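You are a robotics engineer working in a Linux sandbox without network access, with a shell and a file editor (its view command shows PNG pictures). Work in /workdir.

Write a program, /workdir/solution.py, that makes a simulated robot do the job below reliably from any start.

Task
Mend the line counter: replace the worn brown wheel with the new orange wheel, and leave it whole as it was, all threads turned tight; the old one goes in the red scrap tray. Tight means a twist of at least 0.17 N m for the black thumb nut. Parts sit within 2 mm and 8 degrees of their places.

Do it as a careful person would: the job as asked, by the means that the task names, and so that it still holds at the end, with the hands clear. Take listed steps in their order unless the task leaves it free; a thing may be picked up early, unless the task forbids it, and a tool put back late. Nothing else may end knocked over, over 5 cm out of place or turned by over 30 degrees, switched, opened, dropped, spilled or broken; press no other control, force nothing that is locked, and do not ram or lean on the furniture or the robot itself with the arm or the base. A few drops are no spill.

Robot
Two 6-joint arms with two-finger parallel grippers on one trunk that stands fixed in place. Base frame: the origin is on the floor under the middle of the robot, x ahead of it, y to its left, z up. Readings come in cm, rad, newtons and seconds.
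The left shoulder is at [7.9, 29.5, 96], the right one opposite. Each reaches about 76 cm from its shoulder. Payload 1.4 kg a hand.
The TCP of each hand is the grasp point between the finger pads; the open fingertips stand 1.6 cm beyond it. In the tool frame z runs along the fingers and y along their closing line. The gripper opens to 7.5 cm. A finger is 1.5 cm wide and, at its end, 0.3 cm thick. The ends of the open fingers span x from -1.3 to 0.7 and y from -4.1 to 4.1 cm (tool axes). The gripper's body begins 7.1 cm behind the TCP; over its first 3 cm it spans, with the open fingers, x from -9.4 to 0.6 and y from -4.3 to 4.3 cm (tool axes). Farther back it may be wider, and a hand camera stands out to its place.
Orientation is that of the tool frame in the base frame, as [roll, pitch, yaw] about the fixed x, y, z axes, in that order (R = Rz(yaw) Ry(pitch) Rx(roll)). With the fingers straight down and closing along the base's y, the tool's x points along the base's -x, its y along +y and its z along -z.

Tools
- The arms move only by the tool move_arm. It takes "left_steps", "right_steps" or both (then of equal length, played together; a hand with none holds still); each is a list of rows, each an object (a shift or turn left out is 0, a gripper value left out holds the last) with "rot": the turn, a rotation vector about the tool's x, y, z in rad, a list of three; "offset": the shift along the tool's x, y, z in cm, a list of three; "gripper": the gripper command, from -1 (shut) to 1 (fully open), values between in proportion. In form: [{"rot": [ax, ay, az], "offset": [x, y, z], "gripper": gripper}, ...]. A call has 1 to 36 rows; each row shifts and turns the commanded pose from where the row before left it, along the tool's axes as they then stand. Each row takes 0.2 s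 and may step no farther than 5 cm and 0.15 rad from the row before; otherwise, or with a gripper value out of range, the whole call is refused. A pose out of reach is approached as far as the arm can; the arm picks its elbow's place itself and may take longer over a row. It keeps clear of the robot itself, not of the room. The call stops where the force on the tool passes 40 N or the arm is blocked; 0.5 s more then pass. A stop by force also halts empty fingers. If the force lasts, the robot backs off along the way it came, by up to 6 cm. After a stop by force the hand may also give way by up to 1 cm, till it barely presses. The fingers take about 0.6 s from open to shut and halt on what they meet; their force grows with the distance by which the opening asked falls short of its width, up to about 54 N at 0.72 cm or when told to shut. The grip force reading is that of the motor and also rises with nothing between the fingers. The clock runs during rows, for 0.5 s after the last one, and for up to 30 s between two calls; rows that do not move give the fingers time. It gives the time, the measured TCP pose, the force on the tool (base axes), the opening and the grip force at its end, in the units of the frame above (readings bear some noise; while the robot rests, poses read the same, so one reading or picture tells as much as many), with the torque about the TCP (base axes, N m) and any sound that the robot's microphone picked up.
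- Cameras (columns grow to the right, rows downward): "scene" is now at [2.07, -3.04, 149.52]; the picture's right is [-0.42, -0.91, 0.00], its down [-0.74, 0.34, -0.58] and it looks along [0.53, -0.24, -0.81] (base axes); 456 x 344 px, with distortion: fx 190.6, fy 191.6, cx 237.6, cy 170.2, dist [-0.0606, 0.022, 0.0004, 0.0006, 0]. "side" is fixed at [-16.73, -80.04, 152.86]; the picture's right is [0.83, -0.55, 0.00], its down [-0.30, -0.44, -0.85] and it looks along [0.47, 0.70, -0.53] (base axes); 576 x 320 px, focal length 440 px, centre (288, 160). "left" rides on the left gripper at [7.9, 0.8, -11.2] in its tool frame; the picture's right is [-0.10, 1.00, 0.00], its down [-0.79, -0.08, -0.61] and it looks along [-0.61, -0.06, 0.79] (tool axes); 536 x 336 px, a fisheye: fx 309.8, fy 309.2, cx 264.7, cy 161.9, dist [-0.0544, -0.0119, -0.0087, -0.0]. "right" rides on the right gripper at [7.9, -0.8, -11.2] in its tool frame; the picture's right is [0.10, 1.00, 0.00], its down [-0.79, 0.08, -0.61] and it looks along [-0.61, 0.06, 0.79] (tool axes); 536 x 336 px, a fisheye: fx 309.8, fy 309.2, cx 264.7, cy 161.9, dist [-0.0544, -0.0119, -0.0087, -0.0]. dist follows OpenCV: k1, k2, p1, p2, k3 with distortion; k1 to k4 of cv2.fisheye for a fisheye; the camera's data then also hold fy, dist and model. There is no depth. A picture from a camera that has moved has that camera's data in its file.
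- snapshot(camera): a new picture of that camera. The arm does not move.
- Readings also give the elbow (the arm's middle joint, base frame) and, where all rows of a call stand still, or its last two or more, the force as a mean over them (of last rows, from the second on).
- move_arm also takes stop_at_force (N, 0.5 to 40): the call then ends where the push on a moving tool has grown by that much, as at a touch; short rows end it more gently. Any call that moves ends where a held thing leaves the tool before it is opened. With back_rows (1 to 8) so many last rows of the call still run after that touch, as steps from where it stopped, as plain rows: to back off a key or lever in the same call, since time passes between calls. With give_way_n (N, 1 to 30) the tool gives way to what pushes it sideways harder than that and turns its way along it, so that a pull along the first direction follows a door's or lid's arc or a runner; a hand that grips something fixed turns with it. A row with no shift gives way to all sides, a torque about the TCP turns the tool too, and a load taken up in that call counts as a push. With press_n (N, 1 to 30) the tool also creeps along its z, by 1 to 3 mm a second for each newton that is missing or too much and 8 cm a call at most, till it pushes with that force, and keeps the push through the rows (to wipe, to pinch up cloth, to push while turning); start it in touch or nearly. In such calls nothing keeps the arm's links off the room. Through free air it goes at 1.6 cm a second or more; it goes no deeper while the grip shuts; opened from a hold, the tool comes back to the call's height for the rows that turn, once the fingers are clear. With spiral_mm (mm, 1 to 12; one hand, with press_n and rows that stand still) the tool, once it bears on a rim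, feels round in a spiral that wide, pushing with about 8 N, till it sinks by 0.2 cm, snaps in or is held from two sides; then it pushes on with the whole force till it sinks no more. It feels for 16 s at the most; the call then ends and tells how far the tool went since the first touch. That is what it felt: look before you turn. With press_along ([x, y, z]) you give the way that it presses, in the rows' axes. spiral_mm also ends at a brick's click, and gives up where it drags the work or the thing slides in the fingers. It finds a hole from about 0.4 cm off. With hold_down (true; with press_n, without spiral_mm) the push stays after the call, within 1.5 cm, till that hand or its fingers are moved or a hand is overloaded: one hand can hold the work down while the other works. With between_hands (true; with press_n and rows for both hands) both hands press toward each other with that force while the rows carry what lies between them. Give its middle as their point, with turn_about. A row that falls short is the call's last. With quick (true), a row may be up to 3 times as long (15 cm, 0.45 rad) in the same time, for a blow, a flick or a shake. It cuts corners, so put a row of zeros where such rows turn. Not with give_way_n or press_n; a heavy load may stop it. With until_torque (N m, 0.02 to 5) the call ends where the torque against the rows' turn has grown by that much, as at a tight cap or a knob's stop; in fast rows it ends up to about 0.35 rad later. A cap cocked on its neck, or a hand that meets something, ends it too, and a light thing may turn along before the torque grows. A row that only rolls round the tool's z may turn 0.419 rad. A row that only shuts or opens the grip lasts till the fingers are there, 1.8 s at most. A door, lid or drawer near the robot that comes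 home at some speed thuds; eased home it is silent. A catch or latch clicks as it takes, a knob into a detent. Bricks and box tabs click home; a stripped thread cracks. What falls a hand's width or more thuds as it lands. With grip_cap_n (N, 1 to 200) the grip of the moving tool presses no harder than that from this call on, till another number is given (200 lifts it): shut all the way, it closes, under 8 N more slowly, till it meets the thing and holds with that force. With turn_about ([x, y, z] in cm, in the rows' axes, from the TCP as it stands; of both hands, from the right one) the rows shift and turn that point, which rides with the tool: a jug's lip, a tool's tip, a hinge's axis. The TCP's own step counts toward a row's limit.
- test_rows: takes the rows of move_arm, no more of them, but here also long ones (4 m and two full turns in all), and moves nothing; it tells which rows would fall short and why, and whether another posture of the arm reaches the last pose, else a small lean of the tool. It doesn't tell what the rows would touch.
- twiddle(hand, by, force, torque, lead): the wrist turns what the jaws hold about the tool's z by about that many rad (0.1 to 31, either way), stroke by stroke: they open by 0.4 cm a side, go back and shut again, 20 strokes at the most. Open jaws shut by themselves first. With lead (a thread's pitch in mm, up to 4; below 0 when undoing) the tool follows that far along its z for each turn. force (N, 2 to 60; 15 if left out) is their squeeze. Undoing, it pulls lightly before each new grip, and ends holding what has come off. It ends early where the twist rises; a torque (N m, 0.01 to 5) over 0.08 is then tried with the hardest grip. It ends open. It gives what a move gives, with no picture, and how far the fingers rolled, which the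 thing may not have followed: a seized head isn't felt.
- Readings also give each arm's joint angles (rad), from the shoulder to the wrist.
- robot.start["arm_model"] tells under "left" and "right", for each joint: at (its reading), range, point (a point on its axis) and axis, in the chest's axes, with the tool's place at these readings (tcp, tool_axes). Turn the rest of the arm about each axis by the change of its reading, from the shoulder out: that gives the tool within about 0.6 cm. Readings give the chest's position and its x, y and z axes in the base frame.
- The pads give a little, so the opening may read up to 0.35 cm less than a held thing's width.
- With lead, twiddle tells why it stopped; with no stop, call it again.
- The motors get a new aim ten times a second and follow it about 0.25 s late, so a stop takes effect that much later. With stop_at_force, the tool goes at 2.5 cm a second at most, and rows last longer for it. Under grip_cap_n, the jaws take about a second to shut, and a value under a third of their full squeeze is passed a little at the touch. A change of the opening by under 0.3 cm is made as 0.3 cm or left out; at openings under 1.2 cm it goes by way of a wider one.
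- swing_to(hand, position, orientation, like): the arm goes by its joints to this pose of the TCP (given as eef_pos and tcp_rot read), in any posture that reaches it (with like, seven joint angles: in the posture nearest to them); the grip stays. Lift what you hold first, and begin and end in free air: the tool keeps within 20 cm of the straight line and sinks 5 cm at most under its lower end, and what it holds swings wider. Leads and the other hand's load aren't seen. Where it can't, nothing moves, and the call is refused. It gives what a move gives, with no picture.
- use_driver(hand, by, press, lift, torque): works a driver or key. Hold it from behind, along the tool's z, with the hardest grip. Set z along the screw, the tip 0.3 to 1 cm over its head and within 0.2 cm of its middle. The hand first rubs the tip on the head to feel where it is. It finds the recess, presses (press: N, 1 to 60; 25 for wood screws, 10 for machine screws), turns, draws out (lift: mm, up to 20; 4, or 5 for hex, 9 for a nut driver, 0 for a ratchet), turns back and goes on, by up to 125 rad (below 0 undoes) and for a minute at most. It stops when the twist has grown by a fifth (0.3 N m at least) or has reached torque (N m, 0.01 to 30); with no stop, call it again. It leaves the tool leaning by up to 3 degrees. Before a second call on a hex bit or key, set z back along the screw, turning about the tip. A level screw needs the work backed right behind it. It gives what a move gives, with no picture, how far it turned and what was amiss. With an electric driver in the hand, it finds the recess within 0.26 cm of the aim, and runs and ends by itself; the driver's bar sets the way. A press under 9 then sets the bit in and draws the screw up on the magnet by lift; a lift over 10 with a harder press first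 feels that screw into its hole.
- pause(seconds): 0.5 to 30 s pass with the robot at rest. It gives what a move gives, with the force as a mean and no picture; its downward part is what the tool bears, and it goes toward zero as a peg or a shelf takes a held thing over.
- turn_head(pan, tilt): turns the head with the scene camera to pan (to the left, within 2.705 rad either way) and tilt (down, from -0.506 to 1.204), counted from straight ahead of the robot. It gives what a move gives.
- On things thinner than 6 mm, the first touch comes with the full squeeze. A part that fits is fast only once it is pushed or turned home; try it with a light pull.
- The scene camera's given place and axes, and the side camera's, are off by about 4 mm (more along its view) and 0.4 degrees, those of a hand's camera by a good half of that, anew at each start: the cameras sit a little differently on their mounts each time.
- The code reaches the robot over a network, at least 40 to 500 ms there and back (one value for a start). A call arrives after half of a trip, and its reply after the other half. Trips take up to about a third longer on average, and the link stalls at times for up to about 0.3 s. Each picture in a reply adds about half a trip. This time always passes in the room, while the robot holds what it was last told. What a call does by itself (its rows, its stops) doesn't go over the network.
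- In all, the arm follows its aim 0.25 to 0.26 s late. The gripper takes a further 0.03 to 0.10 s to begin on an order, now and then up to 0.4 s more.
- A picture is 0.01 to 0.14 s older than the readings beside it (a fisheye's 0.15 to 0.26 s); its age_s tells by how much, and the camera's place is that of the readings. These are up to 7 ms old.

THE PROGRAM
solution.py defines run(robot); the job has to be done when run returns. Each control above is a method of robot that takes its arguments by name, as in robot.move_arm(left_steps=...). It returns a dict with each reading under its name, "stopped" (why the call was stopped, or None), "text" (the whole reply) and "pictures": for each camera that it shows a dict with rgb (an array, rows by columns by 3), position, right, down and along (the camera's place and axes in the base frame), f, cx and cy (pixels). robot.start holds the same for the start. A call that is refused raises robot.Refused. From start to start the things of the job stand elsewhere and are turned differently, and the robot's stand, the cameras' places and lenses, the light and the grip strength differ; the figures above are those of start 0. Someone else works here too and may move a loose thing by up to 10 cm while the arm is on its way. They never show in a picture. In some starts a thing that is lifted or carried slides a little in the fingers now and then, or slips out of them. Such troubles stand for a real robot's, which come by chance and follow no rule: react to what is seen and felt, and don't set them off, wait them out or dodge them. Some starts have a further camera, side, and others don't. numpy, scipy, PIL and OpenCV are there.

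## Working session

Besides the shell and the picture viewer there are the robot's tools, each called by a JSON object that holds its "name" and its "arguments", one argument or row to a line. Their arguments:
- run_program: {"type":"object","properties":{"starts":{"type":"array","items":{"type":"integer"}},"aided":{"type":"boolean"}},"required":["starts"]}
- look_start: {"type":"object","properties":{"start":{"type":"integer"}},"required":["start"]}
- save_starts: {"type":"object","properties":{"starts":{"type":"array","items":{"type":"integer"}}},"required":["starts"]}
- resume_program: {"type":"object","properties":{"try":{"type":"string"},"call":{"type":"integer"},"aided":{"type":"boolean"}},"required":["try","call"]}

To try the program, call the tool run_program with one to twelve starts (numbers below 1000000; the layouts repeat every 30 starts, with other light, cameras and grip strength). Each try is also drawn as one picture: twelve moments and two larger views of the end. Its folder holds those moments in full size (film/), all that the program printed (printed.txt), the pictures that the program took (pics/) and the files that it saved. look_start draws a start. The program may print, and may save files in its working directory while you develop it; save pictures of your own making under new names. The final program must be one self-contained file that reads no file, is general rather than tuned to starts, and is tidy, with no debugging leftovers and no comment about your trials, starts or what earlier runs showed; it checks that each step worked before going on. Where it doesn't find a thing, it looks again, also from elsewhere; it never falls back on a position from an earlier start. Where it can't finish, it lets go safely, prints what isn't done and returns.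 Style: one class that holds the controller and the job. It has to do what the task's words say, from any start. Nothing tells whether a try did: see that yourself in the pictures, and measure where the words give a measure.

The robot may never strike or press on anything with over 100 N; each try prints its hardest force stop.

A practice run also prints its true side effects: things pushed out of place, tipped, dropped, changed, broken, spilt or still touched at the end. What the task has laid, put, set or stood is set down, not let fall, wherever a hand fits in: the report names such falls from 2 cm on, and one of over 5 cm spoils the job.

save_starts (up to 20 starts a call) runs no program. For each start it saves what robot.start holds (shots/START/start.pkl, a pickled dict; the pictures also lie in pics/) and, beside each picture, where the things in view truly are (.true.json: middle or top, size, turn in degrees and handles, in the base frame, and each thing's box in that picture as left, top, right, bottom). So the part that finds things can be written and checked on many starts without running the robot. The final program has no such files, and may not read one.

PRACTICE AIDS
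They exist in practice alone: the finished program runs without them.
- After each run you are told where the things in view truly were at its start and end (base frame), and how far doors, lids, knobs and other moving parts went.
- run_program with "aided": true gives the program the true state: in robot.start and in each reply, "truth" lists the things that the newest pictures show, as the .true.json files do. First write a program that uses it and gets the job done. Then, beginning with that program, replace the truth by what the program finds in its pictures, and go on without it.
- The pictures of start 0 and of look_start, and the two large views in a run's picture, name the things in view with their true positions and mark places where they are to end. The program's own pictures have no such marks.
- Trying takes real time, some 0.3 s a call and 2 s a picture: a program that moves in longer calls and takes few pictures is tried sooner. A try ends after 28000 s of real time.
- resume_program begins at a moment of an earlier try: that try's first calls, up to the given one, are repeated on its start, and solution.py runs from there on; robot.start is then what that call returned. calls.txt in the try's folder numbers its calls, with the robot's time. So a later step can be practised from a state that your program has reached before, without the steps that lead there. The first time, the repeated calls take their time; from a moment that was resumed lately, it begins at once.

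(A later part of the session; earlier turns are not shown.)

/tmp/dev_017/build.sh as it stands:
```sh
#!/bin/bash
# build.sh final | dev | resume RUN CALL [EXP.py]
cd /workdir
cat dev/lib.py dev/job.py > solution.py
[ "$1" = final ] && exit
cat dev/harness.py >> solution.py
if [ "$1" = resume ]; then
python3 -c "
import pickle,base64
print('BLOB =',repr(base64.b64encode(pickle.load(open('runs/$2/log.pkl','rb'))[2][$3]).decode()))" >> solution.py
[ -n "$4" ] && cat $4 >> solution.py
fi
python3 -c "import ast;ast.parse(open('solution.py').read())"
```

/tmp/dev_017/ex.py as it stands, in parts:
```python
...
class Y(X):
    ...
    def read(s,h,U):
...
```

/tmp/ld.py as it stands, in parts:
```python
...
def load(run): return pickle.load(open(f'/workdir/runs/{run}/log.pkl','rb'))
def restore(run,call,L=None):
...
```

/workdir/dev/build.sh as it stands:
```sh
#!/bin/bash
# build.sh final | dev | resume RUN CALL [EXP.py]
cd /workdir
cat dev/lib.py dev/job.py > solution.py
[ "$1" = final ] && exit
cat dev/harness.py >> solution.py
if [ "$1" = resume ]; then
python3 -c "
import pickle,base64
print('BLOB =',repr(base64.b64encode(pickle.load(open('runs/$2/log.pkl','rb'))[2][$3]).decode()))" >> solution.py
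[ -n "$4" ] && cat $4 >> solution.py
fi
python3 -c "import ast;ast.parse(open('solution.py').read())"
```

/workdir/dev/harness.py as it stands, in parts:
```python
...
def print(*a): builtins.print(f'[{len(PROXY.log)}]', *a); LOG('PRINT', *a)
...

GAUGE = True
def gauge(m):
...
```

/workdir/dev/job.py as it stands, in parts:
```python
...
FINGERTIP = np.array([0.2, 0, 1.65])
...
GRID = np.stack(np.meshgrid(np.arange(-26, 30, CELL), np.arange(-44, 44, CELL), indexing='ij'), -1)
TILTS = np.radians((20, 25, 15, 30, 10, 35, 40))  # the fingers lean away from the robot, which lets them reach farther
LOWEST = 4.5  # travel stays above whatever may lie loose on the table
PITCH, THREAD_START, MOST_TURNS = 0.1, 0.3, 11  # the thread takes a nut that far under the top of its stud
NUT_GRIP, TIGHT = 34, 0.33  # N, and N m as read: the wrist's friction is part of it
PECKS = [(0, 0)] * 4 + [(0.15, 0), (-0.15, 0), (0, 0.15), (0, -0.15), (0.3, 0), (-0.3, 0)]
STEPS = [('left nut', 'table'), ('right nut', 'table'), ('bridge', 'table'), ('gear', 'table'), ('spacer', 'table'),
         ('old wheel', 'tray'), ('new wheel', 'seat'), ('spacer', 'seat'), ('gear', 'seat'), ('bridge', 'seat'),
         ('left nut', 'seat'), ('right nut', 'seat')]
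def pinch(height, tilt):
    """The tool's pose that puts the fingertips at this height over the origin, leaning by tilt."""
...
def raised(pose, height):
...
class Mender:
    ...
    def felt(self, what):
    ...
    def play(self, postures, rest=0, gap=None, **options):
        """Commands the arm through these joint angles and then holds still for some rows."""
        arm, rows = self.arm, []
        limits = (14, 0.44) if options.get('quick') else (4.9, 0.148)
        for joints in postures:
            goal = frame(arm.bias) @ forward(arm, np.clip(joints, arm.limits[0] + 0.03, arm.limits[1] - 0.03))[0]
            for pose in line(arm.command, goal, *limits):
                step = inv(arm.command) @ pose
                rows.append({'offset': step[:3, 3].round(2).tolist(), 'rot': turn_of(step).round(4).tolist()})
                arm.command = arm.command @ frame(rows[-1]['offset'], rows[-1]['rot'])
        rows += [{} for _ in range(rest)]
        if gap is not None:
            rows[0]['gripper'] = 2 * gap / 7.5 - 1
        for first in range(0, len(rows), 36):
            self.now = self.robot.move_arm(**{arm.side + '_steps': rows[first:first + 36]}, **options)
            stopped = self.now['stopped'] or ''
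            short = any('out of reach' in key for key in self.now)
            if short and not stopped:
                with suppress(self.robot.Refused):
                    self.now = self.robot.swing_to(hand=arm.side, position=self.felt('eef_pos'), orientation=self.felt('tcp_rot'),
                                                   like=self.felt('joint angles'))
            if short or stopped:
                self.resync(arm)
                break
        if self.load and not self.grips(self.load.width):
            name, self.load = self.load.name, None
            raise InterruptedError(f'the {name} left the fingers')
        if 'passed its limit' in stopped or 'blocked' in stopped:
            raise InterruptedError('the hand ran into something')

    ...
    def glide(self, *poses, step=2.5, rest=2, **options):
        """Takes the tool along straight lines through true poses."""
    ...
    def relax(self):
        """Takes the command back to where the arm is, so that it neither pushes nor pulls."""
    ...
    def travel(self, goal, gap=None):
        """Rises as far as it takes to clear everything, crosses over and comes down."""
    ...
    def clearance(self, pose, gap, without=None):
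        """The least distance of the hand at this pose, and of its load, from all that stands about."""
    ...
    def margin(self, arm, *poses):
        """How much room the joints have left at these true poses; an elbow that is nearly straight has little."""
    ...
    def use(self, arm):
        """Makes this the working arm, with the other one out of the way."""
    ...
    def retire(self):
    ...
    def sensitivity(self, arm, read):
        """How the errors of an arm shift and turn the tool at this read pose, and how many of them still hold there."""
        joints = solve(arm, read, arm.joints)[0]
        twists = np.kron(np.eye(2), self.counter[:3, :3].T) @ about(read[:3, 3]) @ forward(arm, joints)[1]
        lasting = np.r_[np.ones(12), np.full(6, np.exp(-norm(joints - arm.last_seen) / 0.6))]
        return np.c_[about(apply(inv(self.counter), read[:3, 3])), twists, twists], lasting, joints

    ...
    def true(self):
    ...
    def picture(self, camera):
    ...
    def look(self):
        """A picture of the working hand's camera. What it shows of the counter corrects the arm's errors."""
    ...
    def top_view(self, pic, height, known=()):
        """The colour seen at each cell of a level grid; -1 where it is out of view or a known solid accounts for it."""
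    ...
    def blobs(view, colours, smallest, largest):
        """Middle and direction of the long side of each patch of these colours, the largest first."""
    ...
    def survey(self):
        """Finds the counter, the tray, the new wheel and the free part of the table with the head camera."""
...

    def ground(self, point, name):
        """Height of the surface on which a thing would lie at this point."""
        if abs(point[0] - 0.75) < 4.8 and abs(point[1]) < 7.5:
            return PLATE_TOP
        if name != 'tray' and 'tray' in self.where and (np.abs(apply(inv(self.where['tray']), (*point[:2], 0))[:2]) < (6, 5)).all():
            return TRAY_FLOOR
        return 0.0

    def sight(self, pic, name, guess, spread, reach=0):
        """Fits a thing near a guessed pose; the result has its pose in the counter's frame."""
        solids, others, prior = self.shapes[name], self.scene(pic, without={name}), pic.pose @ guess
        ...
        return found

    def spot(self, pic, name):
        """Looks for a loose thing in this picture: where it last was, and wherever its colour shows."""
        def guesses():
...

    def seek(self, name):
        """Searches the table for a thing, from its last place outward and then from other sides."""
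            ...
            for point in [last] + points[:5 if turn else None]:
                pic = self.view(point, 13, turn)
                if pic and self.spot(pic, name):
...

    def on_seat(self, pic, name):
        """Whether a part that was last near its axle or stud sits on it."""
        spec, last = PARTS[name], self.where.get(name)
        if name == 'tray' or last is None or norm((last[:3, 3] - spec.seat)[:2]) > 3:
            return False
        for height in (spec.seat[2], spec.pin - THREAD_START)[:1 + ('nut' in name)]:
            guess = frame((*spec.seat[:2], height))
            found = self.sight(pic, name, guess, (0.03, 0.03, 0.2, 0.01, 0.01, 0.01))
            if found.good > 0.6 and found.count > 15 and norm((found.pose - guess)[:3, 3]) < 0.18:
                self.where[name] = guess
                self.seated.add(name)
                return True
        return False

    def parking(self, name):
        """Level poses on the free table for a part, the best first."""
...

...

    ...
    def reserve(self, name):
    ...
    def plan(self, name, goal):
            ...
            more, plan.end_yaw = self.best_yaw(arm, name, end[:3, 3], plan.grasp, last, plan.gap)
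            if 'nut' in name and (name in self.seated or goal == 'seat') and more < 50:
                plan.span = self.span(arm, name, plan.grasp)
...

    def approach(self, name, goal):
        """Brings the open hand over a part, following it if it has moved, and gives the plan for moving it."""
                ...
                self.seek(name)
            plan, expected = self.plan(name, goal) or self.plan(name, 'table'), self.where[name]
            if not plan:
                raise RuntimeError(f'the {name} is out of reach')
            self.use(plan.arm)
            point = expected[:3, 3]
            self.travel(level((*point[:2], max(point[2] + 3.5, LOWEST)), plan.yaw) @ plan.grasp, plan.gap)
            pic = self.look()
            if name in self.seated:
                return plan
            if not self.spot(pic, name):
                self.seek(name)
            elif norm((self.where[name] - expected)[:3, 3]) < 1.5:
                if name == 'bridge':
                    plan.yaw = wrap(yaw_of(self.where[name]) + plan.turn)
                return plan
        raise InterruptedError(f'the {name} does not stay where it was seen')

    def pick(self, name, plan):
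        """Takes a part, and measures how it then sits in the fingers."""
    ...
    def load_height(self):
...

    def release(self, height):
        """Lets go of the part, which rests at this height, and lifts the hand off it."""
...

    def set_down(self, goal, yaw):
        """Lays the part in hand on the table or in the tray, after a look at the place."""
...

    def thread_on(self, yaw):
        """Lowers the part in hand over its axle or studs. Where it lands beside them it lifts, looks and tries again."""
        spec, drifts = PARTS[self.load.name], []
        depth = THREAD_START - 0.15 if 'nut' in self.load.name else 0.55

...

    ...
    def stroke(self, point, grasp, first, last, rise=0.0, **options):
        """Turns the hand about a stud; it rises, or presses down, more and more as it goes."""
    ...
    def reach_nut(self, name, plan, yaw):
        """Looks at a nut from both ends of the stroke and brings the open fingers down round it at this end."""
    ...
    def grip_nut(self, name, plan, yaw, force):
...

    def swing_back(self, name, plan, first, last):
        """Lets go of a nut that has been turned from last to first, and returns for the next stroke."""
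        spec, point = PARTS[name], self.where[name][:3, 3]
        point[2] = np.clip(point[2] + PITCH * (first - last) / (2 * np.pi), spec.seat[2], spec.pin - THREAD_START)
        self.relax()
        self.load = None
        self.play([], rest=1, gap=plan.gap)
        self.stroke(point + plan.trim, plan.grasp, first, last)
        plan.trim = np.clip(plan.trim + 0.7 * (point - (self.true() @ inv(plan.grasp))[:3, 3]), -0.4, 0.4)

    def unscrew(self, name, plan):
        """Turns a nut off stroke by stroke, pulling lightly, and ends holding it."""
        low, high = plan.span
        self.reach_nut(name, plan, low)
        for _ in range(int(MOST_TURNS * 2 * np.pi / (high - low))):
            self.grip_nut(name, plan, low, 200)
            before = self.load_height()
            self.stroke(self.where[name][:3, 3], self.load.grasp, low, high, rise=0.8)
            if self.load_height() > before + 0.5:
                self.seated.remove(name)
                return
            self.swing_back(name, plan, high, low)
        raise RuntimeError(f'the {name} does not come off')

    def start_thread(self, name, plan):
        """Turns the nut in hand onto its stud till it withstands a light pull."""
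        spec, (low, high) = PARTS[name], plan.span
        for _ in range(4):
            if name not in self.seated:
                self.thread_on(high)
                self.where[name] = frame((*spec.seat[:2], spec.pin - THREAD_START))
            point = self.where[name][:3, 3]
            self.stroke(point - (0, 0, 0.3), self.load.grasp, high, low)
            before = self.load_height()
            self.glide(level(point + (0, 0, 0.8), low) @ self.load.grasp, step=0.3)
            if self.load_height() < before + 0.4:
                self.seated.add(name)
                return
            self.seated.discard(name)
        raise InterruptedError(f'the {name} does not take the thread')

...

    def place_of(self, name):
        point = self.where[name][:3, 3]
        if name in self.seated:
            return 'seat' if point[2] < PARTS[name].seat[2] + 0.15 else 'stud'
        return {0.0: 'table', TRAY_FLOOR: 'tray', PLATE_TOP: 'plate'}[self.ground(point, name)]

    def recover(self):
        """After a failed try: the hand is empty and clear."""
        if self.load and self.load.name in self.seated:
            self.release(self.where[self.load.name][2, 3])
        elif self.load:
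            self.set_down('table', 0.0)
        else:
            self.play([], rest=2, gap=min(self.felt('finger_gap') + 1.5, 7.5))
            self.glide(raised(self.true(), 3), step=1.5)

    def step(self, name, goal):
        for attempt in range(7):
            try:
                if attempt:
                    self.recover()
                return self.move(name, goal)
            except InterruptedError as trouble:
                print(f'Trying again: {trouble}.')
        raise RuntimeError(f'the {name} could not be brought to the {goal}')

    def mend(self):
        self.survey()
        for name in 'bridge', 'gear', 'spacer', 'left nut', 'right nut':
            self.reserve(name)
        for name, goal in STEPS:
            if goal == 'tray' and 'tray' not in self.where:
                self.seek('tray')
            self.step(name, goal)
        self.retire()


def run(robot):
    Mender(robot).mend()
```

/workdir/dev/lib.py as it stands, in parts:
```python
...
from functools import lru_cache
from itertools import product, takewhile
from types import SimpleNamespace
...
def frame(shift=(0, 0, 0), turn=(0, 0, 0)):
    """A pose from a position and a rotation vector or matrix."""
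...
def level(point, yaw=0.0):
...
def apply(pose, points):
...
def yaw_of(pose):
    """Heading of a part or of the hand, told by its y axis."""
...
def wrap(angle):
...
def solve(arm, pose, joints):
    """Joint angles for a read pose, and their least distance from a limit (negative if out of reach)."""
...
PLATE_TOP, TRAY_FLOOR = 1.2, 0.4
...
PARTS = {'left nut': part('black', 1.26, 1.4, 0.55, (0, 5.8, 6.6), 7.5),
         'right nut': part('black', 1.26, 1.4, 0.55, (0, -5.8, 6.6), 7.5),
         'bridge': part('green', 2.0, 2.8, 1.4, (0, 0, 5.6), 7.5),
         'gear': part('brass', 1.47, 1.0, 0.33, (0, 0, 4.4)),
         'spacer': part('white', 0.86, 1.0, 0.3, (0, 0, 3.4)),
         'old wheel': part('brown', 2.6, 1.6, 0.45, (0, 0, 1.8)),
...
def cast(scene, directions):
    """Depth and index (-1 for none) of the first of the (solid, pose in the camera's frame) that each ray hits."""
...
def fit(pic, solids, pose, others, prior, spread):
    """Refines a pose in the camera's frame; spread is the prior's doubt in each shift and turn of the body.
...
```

```bash
cd /workdir && cat > /tmp/a2.py <<'EOF'
exec(open('/tmp/ld.py').read())
for run,cs,side in (('019_start27',(213,215,216),'right'),('019_start7',(236,238,239,240),'left')):
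    start,log,states=load(run)
    for c in cs:
        n,a,r=log[c-1]
        print(run,c,n,len(a.get(side+'_steps',[])),{k.replace(side+'_',''):v for k,v in r.items() if k.startswith(side) and 'joint' not in k and 'elbow' not in k}, r.get('time'))
EOF
python3 /tmp/a2.py; python3 - <<'EOF'
import pickle,glob,numpy as np
# things that jumped between calls without the hand (moved by someone else)
for d in sorted(glob.glob('/workdir/runs/01[79]_start*')):
    start,log,states=pickle.load(open(d+'/log.pkl','rb'))
    last={}; out=[]
    for i,(n,a,r) in enumerate([(0,0,start)]+log):
        for t in r.get('truth',[]):
            if 'centre' not in t or 'nut' in t['name']: continue
            c=np.array(t['centre'])
            hands=[np.array(r[s+'_eef_pos']) for s in ('left','right') if s+'_eef_pos' in r]
            if t['name'] in last:
                p,j=last[t['name']]
                if np.linalg.norm(c-p)>1.5 and abs(c[2]-p[2])<0.15 and c[2]<76.5: out.append((j,i,t['name'],(c-p).round(1).tolist()))
            last[t['name']]=(c,i)
    print(d[-13:],out)
EOF
```

```text
019_start27 213 move_arm 3 {'eef_pos': [46.31, -5.66, 79.96], 'tcp_rot': [-3.14, 0.314, -3.124], 'contact_force': [-1.7, -2.4, 0.5], 'mean force': [-1.94, -1.59, 1.26], 'moment': [0.05, 0.04, 0.02], 'finger_gap': 2.89, 'gripper_force': 54.8} 364.2
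019_start27 215 move_arm 6 {'eef_pos': [46.43, -5.68, 85.2], 'tcp_rot': [-3.142, 0.309, -3.121], 'contact_force': [-0.5, 1.5, 0.0], 'moment': [0.01, 0.03, 0.02], 'finger_gap': 0.0, 'gripper_force': 42.5} 366.7
019_start27 216 move_arm 2 {'eef_pos': [46.41, -5.65, 85.2], 'tcp_rot': [3.14, 0.309, -3.121], 'contact_force': [0.0, 0.3, 0.6], 'mean force': [-0.03, -0.1, 0.2], 'moment': [0.0, 0.0, -0.02], 'finger_gap': 1.5, 'gripper_force': 0.1} 367.9
019_start7 236 move_arm 3 {'eef_pos': [45.98, -1.04, 82.83], 'tcp_rot': [-3.129, 0.356, 3.119], 'contact_force': [2.9, -2.9, 4.0], 'mean force': [1.29, -1.73, 2.35], 'moment': [0.3, -0.01, 0.07], 'finger_gap': 3.95, 'gripper_force': 60.2} 380.2
019_start7 238 move_arm 4 {'eef_pos': [45.88, -0.86, 86.58], 'tcp_rot': [3.142, 0.342, 3.117], 'contact_force': [2.3, -2.1, -2.2], 'moment': [-0.07, -0.05, -0.02], 'finger_gap': 3.95, 'gripper_force': 60.1} 381.8
019_start7 239 move_arm 12 {'eef_pos': [32.67, -0.08, 85.09], 'tcp_rot': [-3.126, 0.363, 3.119], 'contact_force': [0.7, 0.5, 1.7], 'moment': [0.04, 0.06, -0.01], 'finger_gap': 0.0, 'gripper_force': 46.2} 383.8
019_start7 240 move_arm 2 {'eef_pos': [32.72, -0.06, 85.13], 'tcp_rot': [-3.124, 0.363, 3.121], 'contact_force': [0.5, 0.7, 0.3], 'mean force': [0.09, 0.37, 0.67], 'moment': [-0.02, 0.04, 0.01], 'finger_gap': 1.5, 'gripper_force': 0.0} 385.0
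s/017_start16 []
ns/017_start2 []
ns/017_start6 []
ns/017_start9 []
ns/019_start0 []
ns/019_start1 []
s/019_start10 [(321, 322, 'brass counter gear', [7.6, 2.0, 0.0])]
s/019_start13 []
s/019_start15 []
s/019_start17 []
s/019_start20 [(294, 295, 'new orange wheel', [-7.2, -4.8, 0.0])]
s/019_start22 []
s/019_start27 []
s/019_start28 []
ns/019_start5 []
ns/019_start7 []
```

```bash
cd /workdir && for d in runs/017_start* runs/019_start{0,10,15,17,20,27,5}; do echo -n "$d: "; awk '/MARK/{if(s!="")printf "%s | ",s; s=""; on=($0~/nut -> seat/)} on&&/stroke/&&/grip 2/{l=$0; sub(/.*M \[/,"",l); split(l,a,/[], ]+/); if(a[3]>0.14)s=s " " a[3]} END{print s}' $d/dbg.txt | cut -c1-200; done; python3 - <<'EOF'
import json,glob
t=json.load(open(sorted(glob.glob('/workdir/shots/0/pics/*scene*.true.json'))[0]))
for x in (t if isinstance(t,list) else t.get('things',t)): print({k:v for k,v in x.items() if k!='box'})
EOF
```

```text
runs/017_start16:  0.26 0.31 0.4 |  0.44 0.31 0.44
runs/017_start2:  0.4 0.35 |  0.29 0.26 0.3 0.4
runs/017_start6:  0.38 0.29 0.38 |  0.34 0.46
runs/017_start9:  0.26 0.25 0.38 0.21 0.19 0.28 0.36 |  0.15 0.22 0.32 0.45
runs/019_start0:  0.45 0.33 0.57 |  0.61 0.63 | 
runs/019_start10:  0.57 0.43 |  0.54 0.24 0.64 | 
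runs/019_start15:  0.31 0.22 0.37 |  0.31 0.41 | 
runs/019_start17:  0.55 0.56 |  0.16 0.27 0.5 | 
runs/019_start20:  0.28 0.39 |  0.29 0.37 | 
runs/019_start27:  0.35 0.24 0.41 |  0.17 0.28 0.43 | 
runs/019_start5:  0.29 0.62 |  0.16 0.49 0.55 0.33
{'name': 'new orange wheel', 'centre': [40.1, 15.2, 74.8], 'size': [5.2, 5.2, 1.6], 'yaw': -14.0, 'tilt': 0, 'foot_top_z': [74.0, 75.6]}
{'name': 'dial bridge', 'centre': [51.5, 4.5, 81.0], 'size': [14.0, 3.0, 2.8], 'yaw': -90.0, 'tilt': 0, 'foot_top_z': [79.6, 82.4]}
{'name': 'black thumb nut', 'centre': [51.5, 10.3, 81.3], 'size': [2.5, 2.5, 1.4], 'yaw': -90.0, 'tilt': 0, 'foot_top_z': [80.6, 82.0]}
{'name': 'black thumb nut', 'centre': [51.5, -1.3, 81.3], 'size': [2.5, 2.5, 1.4], 'yaw': -90.0, 'tilt': 0, 'foot_top_z': [80.6, 82.0]}
{'name': 'worn brown wheel', 'centre': [51.5, 4.5, 76.6], 'size': [5.2, 5.2, 1.6], 'yaw': -90.0, 'tilt': 0, 'foot_top_z': [75.8, 77.4]}
{'name': 'scrap tray', 'top': [46.9, -14.7, 74.4], 'size': [11.4, 9.4], 'yaw': -41.0}
{'name': 'red scrap tray', 'centre': [46.9, -14.7, 75.5], 'size': [12.0, 10.0, 3.0], 'yaw': -41.0, 'tilt': 0, 'foot_top_z': [74.0, 77.0]}
{'name': 'leaflet', 'centre': [72.6, 6.2, 87.3], 'size': [42.0, 19.3, 26.5], 'yaw': -87.0, 'tilt': 0, 'foot_top_z': [74.0, 100.5]}
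```

View /workdir/runs/019_start7/film.png

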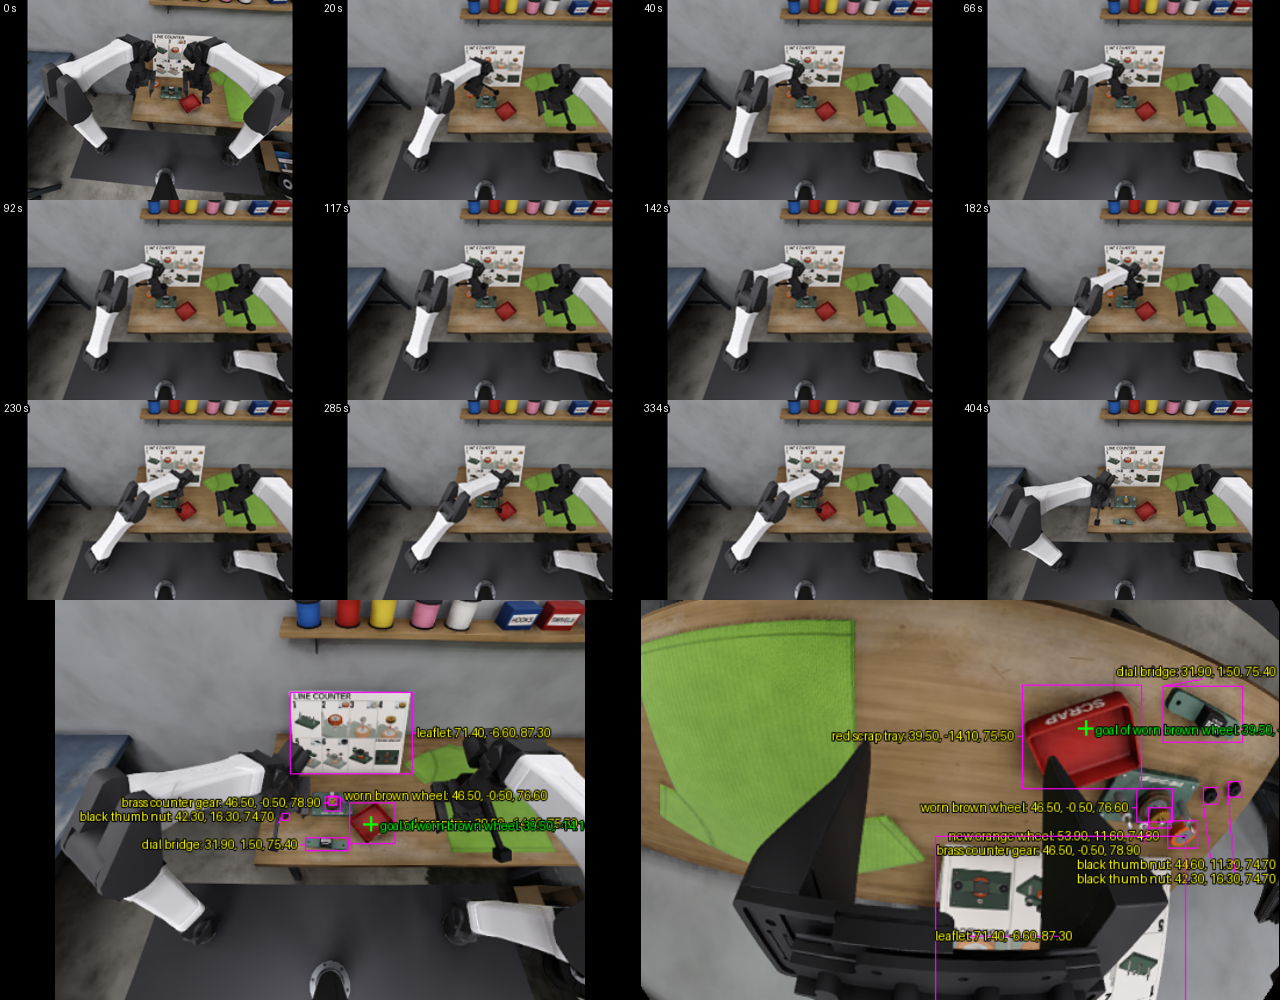

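```bash
cd /workdir && cp -r dev /tmp/dev_019
python3 - <<'EOF'
import re
p='/workdir/dev/job.py'; s=open(p).read()
def rep(a,b,n=1):
    global s
    assert s.count(a)==n,(a,s.count(a)); s=s.replace(a,b)
def between(a,b,new):
    global s
    i=s.index(a); j=s.index(b,i); s=s[:i]+new+s[j:]
rep("joints = solve(arm, read, arm.joints)[0]\n        twists","joints = solve(arm, read, arm.home)[0]\n        twists")
rep("TILTS = np.radians((20, 25, 15, 30, 10, 35, 40))  # the fingers lean away from the robot, which lets them reach farther",
    "TILTS = np.radians((20, 25, 15, 30, 10, 35, 5, 40, 0))  # fingers that lean away from the robot reach farther")
rep("PITCH, THREAD_START, MOST_TURNS = 0.1, 0.3, 11  # the thread takes a nut that far under the top of its stud\nNUT_GRIP, TIGHT = 34, 0.33",
    "PITCH, THREAD_START, MOST_TURNS = 0.1, 7.2, 10  # the thread takes a nut at that height\nNUT_GRIP, TIGHT = 38, 0.36")
rep("""            name, self.load = self.load.name, None
            raise""","""            name, self.where[self.load.name], self.load = self.load.name, self.true() @ inv(self.load.grasp), None
            raise""")
between("    def ground(self","    def sight(",'''    def ground(self, point, name):
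        """Height of the surface on which a thing would lie at this point."""
        eye = frame((-point[0], -point[1], -10))
        scene = [(body, eye @ at) for other, at in self.where.items() for body in self.shapes[other]
                 if other != name and other in ('stand', 'tray', *self.seated)]
        return max(0.0, 10 - cast(scene, np.array([[0, 0, -1.0]]))[0][0])

''')
between("    def spot(self","    def seek(",'''    def guesses(self, pic, name):
        """Poses at which a loose thing may lie: where it last was, and wherever its colour shows in this picture."""
        spec, known = PARTS[name], self.scene(pic, without={name})
        if name in self.where:
            last = self.where[name]
            yield level((*last[:2, 3], self.ground(last[:, 3], name)), yaw_of(last))
        colours = {'bridge': ['green', 'black'], 'old wheel': ['white']}.get(name, [spec.colour])
        area = np.pi * spec.radius ** 2
        for floor in sorted({0, PLATE_TOP, self.ground((1.8, 0), name), self.ground((0, 3.5), name)}):
            view = self.top_view(pic, floor + spec.height / 2, known)
            for middle, direction in self.blobs(view, colours, 0.2 * area, 8 * area):
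                ground = self.ground(middle, name)
                if abs(ground - floor) < 0.6 and norm(self.backdrop[:, :2] - middle, axis=1).min(initial=9) > 0.8:
                    yield level((*middle, ground), direction + np.pi / 2 * (name == 'bridge'))

    def spot(self, pic, name):
        """Looks for a loose thing in this picture, and notes its place if it shows."""
        def rate(guess):
            found = self.sight(pic, name, guess, (2, 2, 0.12, 0.01, 0.01, 0.3), reach=24)
            shown = min(1, max(found.share / 0.6, found.count / 100)) * (found.count > 20)
            return found.good * shown - max(0, abs(found.pose[2, 3] - guess[2, 3]) - 0.25), found.pose

        if self.on_seat(pic, name):
            return True
        fits = []
        for guess in islice(self.guesses(pic, name), 16):
            fits.append(rate(guess))
            if name == 'bridge':
                fits.append(rate(level((*fits[-1][1][:2, 3], guess[2, 3]), yaw_of(fits[-1][1]) + np.pi)))
            if max(rating for rating, _ in fits) > 0.8:
                break
        rating, pose = max(fits, key=lambda fit: fit[0], default=(0, None))
        if rating > 0.55:
            self.where[name] = level(pose[:3, 3], yaw_of(pose))
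        return rating > 0.55

    def view(self, point, turn):
        """Looks at a point on the table from above with whichever hand gets there; None if none does."""
        arms = [self.arm] if self.load else sorted(self.arms, key=lambda arm: arm is not self.arm)
        for arm, yaw, tilt in product(arms, turn + np.array([0, 0.4, -0.4]), TILTS):
            pose = level((*point, 0), yaw) @ frame((-1 - 13 * np.tan(tilt), 0, 0)) @ pinch(13, tilt)
            if self.margin(arm, pose) > 0.15 and self.clearance(pose, 7.5) > 2:
                self.use(arm)
                self.travel(pose, gap=None if self.load else 7.5)
                return self.look()

''')
rep("pic = self.view(point, 13, turn)","pic = self.view(point, turn)")
between("    def on_seat(self","    def parking(",'''    def on_seat(self, pic, name):
        """Whether a part that was last near its axle or stud sits on it. A nut may sit anywhere along its thread."""
        seat, last = PARTS[name].seat, self.where.get(name)
        if name == 'tray' or last is None or norm((last[:3, 3] - seat)[:2]) > 3:
            return False
        for height in np.linspace(seat[2], THREAD_START, 3) if 'nut' in name else seat[2:]:
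            guess = frame((*seat[:2], height))
            found = self.sight(pic, name, guess, (0.03, 0.03, 0.2, 0.01, 0.01, 0.01))
            if found.good > 0.6 and found.count > 15 and norm((found.pose - guess)[:3, 3]) < 0.18:
                self.where[name] = guess
                self.seated.add(name)
                return True
        return False

''')
rep("""            if 'nut' in name and (name in self.seated or goal == 'seat') and more < 50:""","""            if 'nut' in name and (name in self.seated or goal == 'seat') and more < 50:""")
rep("depth = THREAD_START - 0.15 if 'nut' in self.load.name else 0.55","depth = 0.15 if 'nut' in self.load.name else 0.55")
rep("""            plan, expected = self.plan(name, goal) or self.plan(name, 'table'), self.where[name]
            if not plan:
                raise RuntimeError(f'the {name} is out of reach')
            self.use(plan.arm)
            point = expected[:3, 3]
            self.travel(level((*point[:2], max(point[2] + 3.5, LOWEST)), plan.yaw) @ plan.grasp, plan.gap)
            pic = self.look()
            if name in self.seated:
                return plan
            if not self.spot(pic, name):
                self.seek(name)
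            elif norm((self.where[name] - expected)[:3, 3]) < 1.5:
                if name == 'bridge':
                    plan.yaw = wrap(yaw_of(self.where[name]) + plan.turn)
                return plan
""","""            plan, expected = self.plan(name, goal) or self.plan(name, 'table'), self.where[name]
            if not plan:
                raise RuntimeError(f'the {name} is out of reach')
            self.use(plan.arm)
            point = expected[:3, 3]
            self.travel(level((*point[:2], max(point[2] + 3.5, LOWEST)), plan.yaw) @ plan.grasp, plan.gap)
            pic = self.look()
            if name in self.seated:
                return plan
            if not self.spot(pic, name):
                self.seek(name)
                continue
            turned = wrap(yaw_of(self.where[name]) - yaw_of(expected)) * (name == 'bridge')
            if norm((self.where[name] - expected)[:3, 3]) < 1.5 and abs(turned) < 0.3 and name not in self.seated:
                plan.yaw += turned
                return plan
""")
between("    def swing_back(self","    def place_of(",'''    def swing_back(self, name, plan, first, last):
        """Lets go of a nut that has been turned from last to first, and returns for the next stroke."""
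        point, self.load = self.where[name][:3, 3], None
        point[2] = np.clip(point[2] + PITCH * (first - last) / (2 * np.pi), PARTS[name].seat[2], THREAD_START)
        self.play([], rest=1, gap=plan.gap)
        for start in first, last, last:
            self.stroke(point + plan.trim, plan.grasp, start, last)
            miss = point - (self.true() @ inv(plan.grasp))[:3, 3]
            plan.trim = np.clip(plan.trim + 0.7 * miss, -0.6, 0.6)
            if norm(miss) < 0.4:
                break

    def comes_off(self, name, yaw):
        """Whether the nut in hand follows a light pull."""
        point = self.where[name][:3, 3]
        self.glide(level(point + (0, 0, 1.2), yaw) @ self.load.grasp, step=0.3)
        self.relax()
        free = self.load_height() > point[2] + 0.55
        (self.seated.discard if free else self.seated.add)(name)
        return free

    def unscrew(self, name, plan):
        """Turns a nut off stroke by stroke, pulling lightly, and ends holding it."""
        low, high = plan.span
        self.reach_nut(name, plan, low)
        for _ in range(int(MOST_TURNS * 2 * np.pi / (high - low))):
            point = self.where[name][:3, 3]
            self.grip_nut(name, plan, low, 200)
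            self.stroke(point, self.load.grasp, low, high, rise=0.8)
            self.relax()
            if self.load_height() > point[2] + 0.25 and self.comes_off(name, high):
                return
            self.swing_back(name, plan, high, low)
        raise InterruptedError(f'the {name} does not come off')

    def start_thread(self, name, plan):
        """Turns the nut in hand onto its stud till it withstands a light pull."""
        low, high = plan.span
        for _ in range(4):
            if name not in self.seated:
                self.thread_on(high)
                self.where[name] = frame((*PARTS[name].seat[:2], THREAD_START))
            self.stroke(self.where[name][:3, 3] - (0, 0, 0.3), self.load.grasp, high, low)
            if not self.comes_off(name, low):
                return self.swing_back(name, plan, low, high)
        raise InterruptedError(f'the {name} does not take the thread')

    def screw_on(self, name, plan):
        """Turns a nut down till it is tight, the last of the way in short steps with a reading of the twist after each."""
        (low, high), seat, force, snug = plan.span, PARTS[name].seat, NUT_GRIP, False
        if not self.load:
            self.reach_nut(name, plan, high)
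            if self.where[name][2, 3] > THREAD_START - PITCH:
                self.grip_nut(name, plan, high, force)
        if self.load:
            self.start_thread(name, plan)
        for _ in range(int(MOST_TURNS * 2 * np.pi / (high - low))):
            point, twists = self.where[name][:3, 3], [0]
            snug = snug or point[2] < seat[2] + PITCH * (high - low + 0.8) / (2 * np.pi)
            yaws = np.linspace(high, low, 2 + int((high - low) / 0.22) * snug)
            self.grip_nut(name, plan, high, force)
            for first, last in zip(yaws, yaws[1:]):
                self.stroke(point, self.load.grasp, first, last)
                twists.append(self.felt('moment')[2])
                if snug and twists[-1] > TIGHT:
                    self.release(seat[2])
                    return self.glide(level(seat + (0, 0, 4)) @ plan.grasp, rest=3)
                if min(twists[-4:]) > TIGHT / 2:  # the fingers slip
                    force += 8
                    break
            snug = snug or twists[-1] > TIGHT / 2
            self.relax()
            self.swing_back(name, plan, last, high)
        raise InterruptedError(f'the {name} does not get tight')

    # ------------------------------------------------------------ the job

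    def move(self, name, goal):
        """One try at taking a part to the table, the tray or its seat. Where no hand reaches both places, it ends on the table."""
        plan, threaded = self.approach(name, goal), 'nut' in name
        if not threaded or name not in self.seated:
            self.pick(name, plan)
        elif plan.goal != 'seat':
            self.unscrew(name, plan)
        if plan.goal != 'seat':
            self.set_down(plan.goal, plan.end_yaw - plan.turn)
        elif threaded:
            self.screw_on(name, plan)
        else:
            self.seat(plan.end_yaw - plan.turn)
        self.seated.discard(name)
        if not self.spot(self.look(), name):
            raise InterruptedError(f'the {name} is not seen at its place')

''')
between("    def place_of(","def run(robot)",'''    def place_of(self, name):
        point = self.where[name][:3, 3]
        if name in self.seated:
            return 'seat' if point[2] < PARTS[name].seat[2] + 0.15 else 'stud'
        if 'tray' in self.where and (np.abs(apply(inv(self.where['tray']), point)) < (4, 3, 1)).all():
            return 'tray'
        return 'table' if point[2] < 0.3 else 'counter'

    def let_go(self):
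        """Leaves the hand empty and clear of what it held."""
        if self.load and self.load.name in self.seated:
            self.release(self.where[self.load.name][2, 3])
        elif self.load:
            self.set_down('table', 0.0)
        elif self.arm:
            self.play([], rest=2, gap=min(self.felt('finger_gap') + 1.5, 7.5))
            self.glide(raised(self.true(), 3), step=1.5)

    def step(self, name, goal):
        """Brings a part to its goal. After a failed try it frees the hand and finds out where the part has got to."""
        failed = False
        if goal == 'tray' and 'tray' not in self.where:
            self.seek('tray')
        for _ in range(8):
            try:
                if failed:
                    self.let_go()
                    self.seated.discard(name)
                    self.seek(name)
                if not failed or self.place_of(name) != goal or goal == 'table' or 'nut' in name:
                    self.move(name, goal)
                failed = False
                if self.place_of(name) == goal:
                    return
            except InterruptedError as trouble:
                print(f'Trying again: {trouble}.')
                failed = True
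        raise RuntimeError(f'the {name} could not be brought to the {goal}')

    def mend(self):
        todo, troubles = list(STEPS), (RuntimeError, InterruptedError, self.robot.Refused)
        try:
            self.survey()
            for name in 'bridge', 'gear', 'spacer', 'left nut', 'right nut':
                self.reserve(name)
            while todo:
                self.step(*todo[0])
                del todo[0]
            print('Done: the new wheel is in, both nuts are tight and the old wheel lies in the tray.')
        except troubles as trouble:
            print(f'Giving up: {trouble}. Not done:', ', '.join(f'{name} to the {goal}' for name, goal in todo))
            with suppress(*troubles):
                self.let_go()
        with suppress(*troubles):
            self.retire()


''')
open(p,'w').write(s)
p='/workdir/dev/lib.py'; s=open(p).read()
rep("from itertools import product, takewhile","from itertools import islice, product, takewhile")
open(p,'w').write(s)
p='/workdir/dev/harness.py'; s=open(p).read()
rep("GAUGE = True","GAUGE = False")
open(p,'w').write(s)
EOF
grep -n "THREAD_START" dev/job.py | cut -c1-150
```

```text
19:PITCH, THREAD_START, MOST_TURNS = 0.1, 7.2, 10  # the thread takes a nut at that height
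448:        for height in np.linspace(seat[2], THREAD_START, 3) if 'nut' in name else seat[2:]:
707:        point[2] = np.clip(point[2] + PITCH * (first - last) / (2 * np.pi), PARTS[name].seat[2], THREAD_START)
745:                self.where[name] = frame((*PARTS[name].seat[:2], THREAD_START))
756:            if self.where[name][2, 3] > THREAD_START - PITCH:
```

```bash
cd /workdir && python3 - <<'EOF'
import pickle
for d,cs,nm in (('019_start10',range(318,326),'gear'),('019_start20',range(290,300),'orange')):
    start,log,states=pickle.load(open(f'/workdir/runs/{d}/log.pkl','rb'))
    for c in cs:
        for t in log[c-1][2].get('truth',[]):
            if nm in t['name']: print(d,c,log[c-1][0],t['centre'],t['yaw'])
p='/workdir/dev/job.py'; s=open(p).read()
def rep(a,b,n=1):
    global s
    assert s.count(a)==n,(a,s.count(a)); s=s.replace(a,b)
def between(a,b,new):
    global s
    i=s.index(a); j=s.index(b,i); s=s[:i]+new+s[j:]
rep("""            name, self.where[self.load.name], self.load = self.load.name, self.true() @ inv(self.load.grasp), None
            raise InterruptedError(f'the {name} left the fingers')""","""            raise InterruptedError(f'the {self.unload()} left the fingers')""")
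between("    def release(self","    def set_down(",'''    def unload(self, height=None):
        """Notes that the part is out of the fingers and lies under them; gives its name."""
        name, pose, self.load = self.load.name, self.true() @ inv(self.load.grasp), None
        self.where[name] = level((*pose[:2, 3], self.ground(pose[:, 3], name) if height is None else height), yaw_of(pose))
        return name

    def release(self, height):
        """Lets go of the part, which rests at this height, and lifts the hand off it."""
        gap = self.load.gap
        self.unload(height)
        self.relax()
        self.play([], rest=3, gap=gap)
        self.glide(raised(self.true(), 4), step=1.5, rest=3)

''')
rep("return max(0.0, 10 - cast(scene, np.array([[0, 0, -1.0]]))[0][0])","return max(0, round(10 - cast(scene, np.array([[0, 0, -1.0]]))[0][0], 1))")
between("    def guesses(self","    def view(",'''    def guesses(self, pic, name):
        """Poses at which a loose thing may lie: where it last was, and wherever its colour shows in this picture."""
        spec, known, yaw = PARTS[name], self.scene(pic, without={name}), 0.0
        if name in self.where:
            point, yaw = self.where[name][:2, 3], yaw_of(self.where[name])
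            yield level((*point, self.ground(point, name)), yaw)
        colours = {'bridge': ['green', 'black'], 'old wheel': ['white']}.get(name, [spec.colour])
        area = np.pi * spec.radius ** 2
        for floor in sorted({0, PLATE_TOP, self.ground((1.8, 0), name), self.ground((0, 3.5), name)}):
            view = self.top_view(pic, floor + spec.height / 2, known)
            for middle, direction in self.blobs(view, colours, 0.2 * area, 8 * area):
                ground, turn = self.ground(middle, name), wrap(2 * (direction - yaw) + np.pi * (name == 'bridge')) / 2
                if abs(ground - floor) < 0.6 and norm(self.backdrop[:, :2] - middle, axis=1).min(initial=9) > 0.8:
                    yield level((*middle, ground), yaw + turn)

    def spot(self, pic, name):
        """Looks for a loose thing in this picture, and notes its place if it shows."""
        if self.on_seat(pic, name):
            return True
        best, pose = 0.55, None
        for guess in islice(self.guesses(pic, name), 16):
            found = self.sight(pic, name, guess, (2, 2, 0.12, 0.01, 0.01, 0.3), reach=24)
            shown = min(1, max(found.share / 0.6, found.count / 100))
            rating = found.good * shown - max(0, abs(found.pose[2, 3] - guess[2, 3]) - 0.25)
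            if found.count > 20 and rating > best:
                best, pose = rating, found.pose
            if best > 0.8:
                break
        if pose is not None:
            self.where[name] = level(pose[:3, 3], yaw_of(pose))
        return pose is not None

''')
open(p,'w').write(s)
EOF
cat > /tmp/t2.py <<'EOF'
exec(open('/tmp/ld.py').read())
L=load('019_start7')
m=restore('019_start7',253,L)
print([m.ground(p,'bridge') for p in ((0,0),(1.8,0),(0,3.5),(10,0),m.where['tray'][:2,3])])
m.where['bridge']=level((-13.3,1.1,0))
t=time.time(); pic=m.look(); print(m.spot(pic,'bridge'),m.where['bridge'][:3,3],np.degrees(yaw_of(m.where['bridge'])),time.time()-t)
for x in -14.6,-17,-19:
  for yaw in 0,0.5,1.2:
    m.where['bridge']=level((x,2,0),yaw)
    for g in 'table','seat':
        p=m.plan('bridge',g); print(x,yaw,g,p and (p.arm.side,np.degrees(np.arccos(-p.grasp[2,2])).round(),np.degrees([p.yaw,p.end_yaw]).round(),round(p.cost,1)))
m.use=lambda a:None; m.travel=lambda pose,gap:print('view',apply(pose,FINGERTIP),np.degrees([yaw_of(pose),np.arccos(-pose[2,2])]).round()); m.look=lambda:1
for p in product((-18,-16,-6,7),(-26,0,24)): print(p,m.view(p,0))
EOF
python3 /tmp/t2.py
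```

```text
019_start10 318 move_arm [42.0, 21.8, 74.5] -91.0
019_start10 319 move_arm [42.0, 21.8, 74.5] -91.0
019_start10 320 snapshot [42.0, 21.8, 74.5] -91.0
019_start10 321 move_arm [42.0, 21.8, 74.5] -91.0
019_start10 322 move_arm [49.6, 23.8, 74.5] -89.0
019_start10 323 snapshot [49.6, 23.8, 74.5] -89.0
019_start10 324 move_arm [49.6, 23.8, 74.5] -89.0
019_start10 325 snapshot [49.6, 23.8, 74.5] -89.0
019_start20 290 move_arm [56.9, 24.7, 74.8] 73.0
019_start20 291 move_arm [56.9, 24.7, 74.8] 73.0
019_start20 292 move_arm [56.9, 24.7, 74.8] 73.0
019_start20 293 snapshot [56.9, 24.7, 74.8] 73.0
019_start20 294 move_arm [56.9, 24.7, 74.8] 73.0
019_start20 295 move_arm [49.7, 19.9, 74.8] 78.0
019_start20 296 snapshot [49.7, 19.9, 74.8] 78.0
019_start20 297 move_arm [49.7, 19.9, 74.8] 78.0
019_start20 298 snapshot [49.7, 19.9, 74.8] 78.0
019_start20 299 move_arm [49.7, 19.9, 74.8] 78.0
[np.float64(6.2), np.float64(3.4), np.float64(1.2), 0, np.float64(0.4)]
True [-14.74   2.13   0.03] -5.276373543383904 0.10805797576904297
-14.6 0 table ('left', np.float64(15.0), array([0., 0.]), np.float64(0.3))
-14.6 0 seat ('left', np.float64(15.0), array([0., 0.]), np.float64(0.8))
-14.6 0.5 table ('left', np.float64(20.0), array([29.,  0.]), np.float64(0.5))
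-14.6 0.5 seat ('left', np.float64(20.0), array([29.,  0.]), np.float64(0.5))
-14.6 1.2 table ('right', np.float64(20.0), array([69.,  0.]), np.float64(1.7))
-14.6 1.2 seat ('right', np.float64(20.0), array([69.,  0.]), np.float64(1.7))
-17 0 table ('left', np.float64(5.0), array([0., 0.]), np.float64(0.8))
-17 0 seat ('left', np.float64(20.0), array([-90., -90.]), np.float64(3.1))
-17 0.5 table ('left', np.float64(5.0), array([29.,  0.]), np.float64(1.3))
-17 0.5 seat ('left', np.float64(20.0), array([-61., -90.]), np.float64(2.6))
-17 1.2 table ('right', np.float64(20.0), array([69.,  0.]), np.float64(1.7))
-17 1.2 seat ('right', np.float64(20.0), array([69.,  0.]), np.float64(1.7))
-19 0 table ('left', np.float64(0.0), array([0., 0.]), np.float64(1.0))
-19 0 seat ('left', np.float64(20.0), array([-90., -90.]), np.float64(3.1))
-19 0.5 table ('left', np.float64(0.0), array([29.,  0.]), np.float64(1.5))
-19 0.5 seat ('left', np.float64(20.0), array([-61., -90.]), np.float64(2.6))
-19 1.2 table ('right', np.float64(20.0), array([69.,  0.]), np.float64(1.7))
-19 1.2 seat ('right', np.float64(20.0), array([69.,  0.]), np.float64(1.7))
view [-25.83 -22.69  13.  ] [-23.  30.]
(-18, -26) 1
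view [-23.73   0.    13.  ] [-0. 20.]
(-18, 0) 1
view [-23.73  24.    13.  ] [-0. 20.]
(-18, 24) 1
view [-23.83 -22.69  13.  ] [-23.  30.]
(-16, -26) 1
view [-21.73   0.    13.  ] [-0. 20.]
(-16, 0) 1
view [-21.73  24.    13.  ] [-0. 20.]
(-16, 24) 1
view [-15.31 -22.07  13.  ] [-23.  35.]
(-6, -26) 1
view [-11.73   0.    13.  ] [-0. 20.]
(-6, 0) 1
view [-11.73  24.    13.  ] [-0. 20.]
(-6, 24) 1
view [  1.27 -26.    13.  ] [-0. 20.]
(7, -26) 1
view [ 1.27  0.   13.  ] [-0. 20.]
(7, 0) 1
view [ 1.27 24.   13.  ] [-0. 20.]
(7, 24) 1
```

```bash
cd /workdir && dev/build.sh dev && python3 -m pyflakes solution.py 2>/dev/null | head
```

```text
(no output)
```

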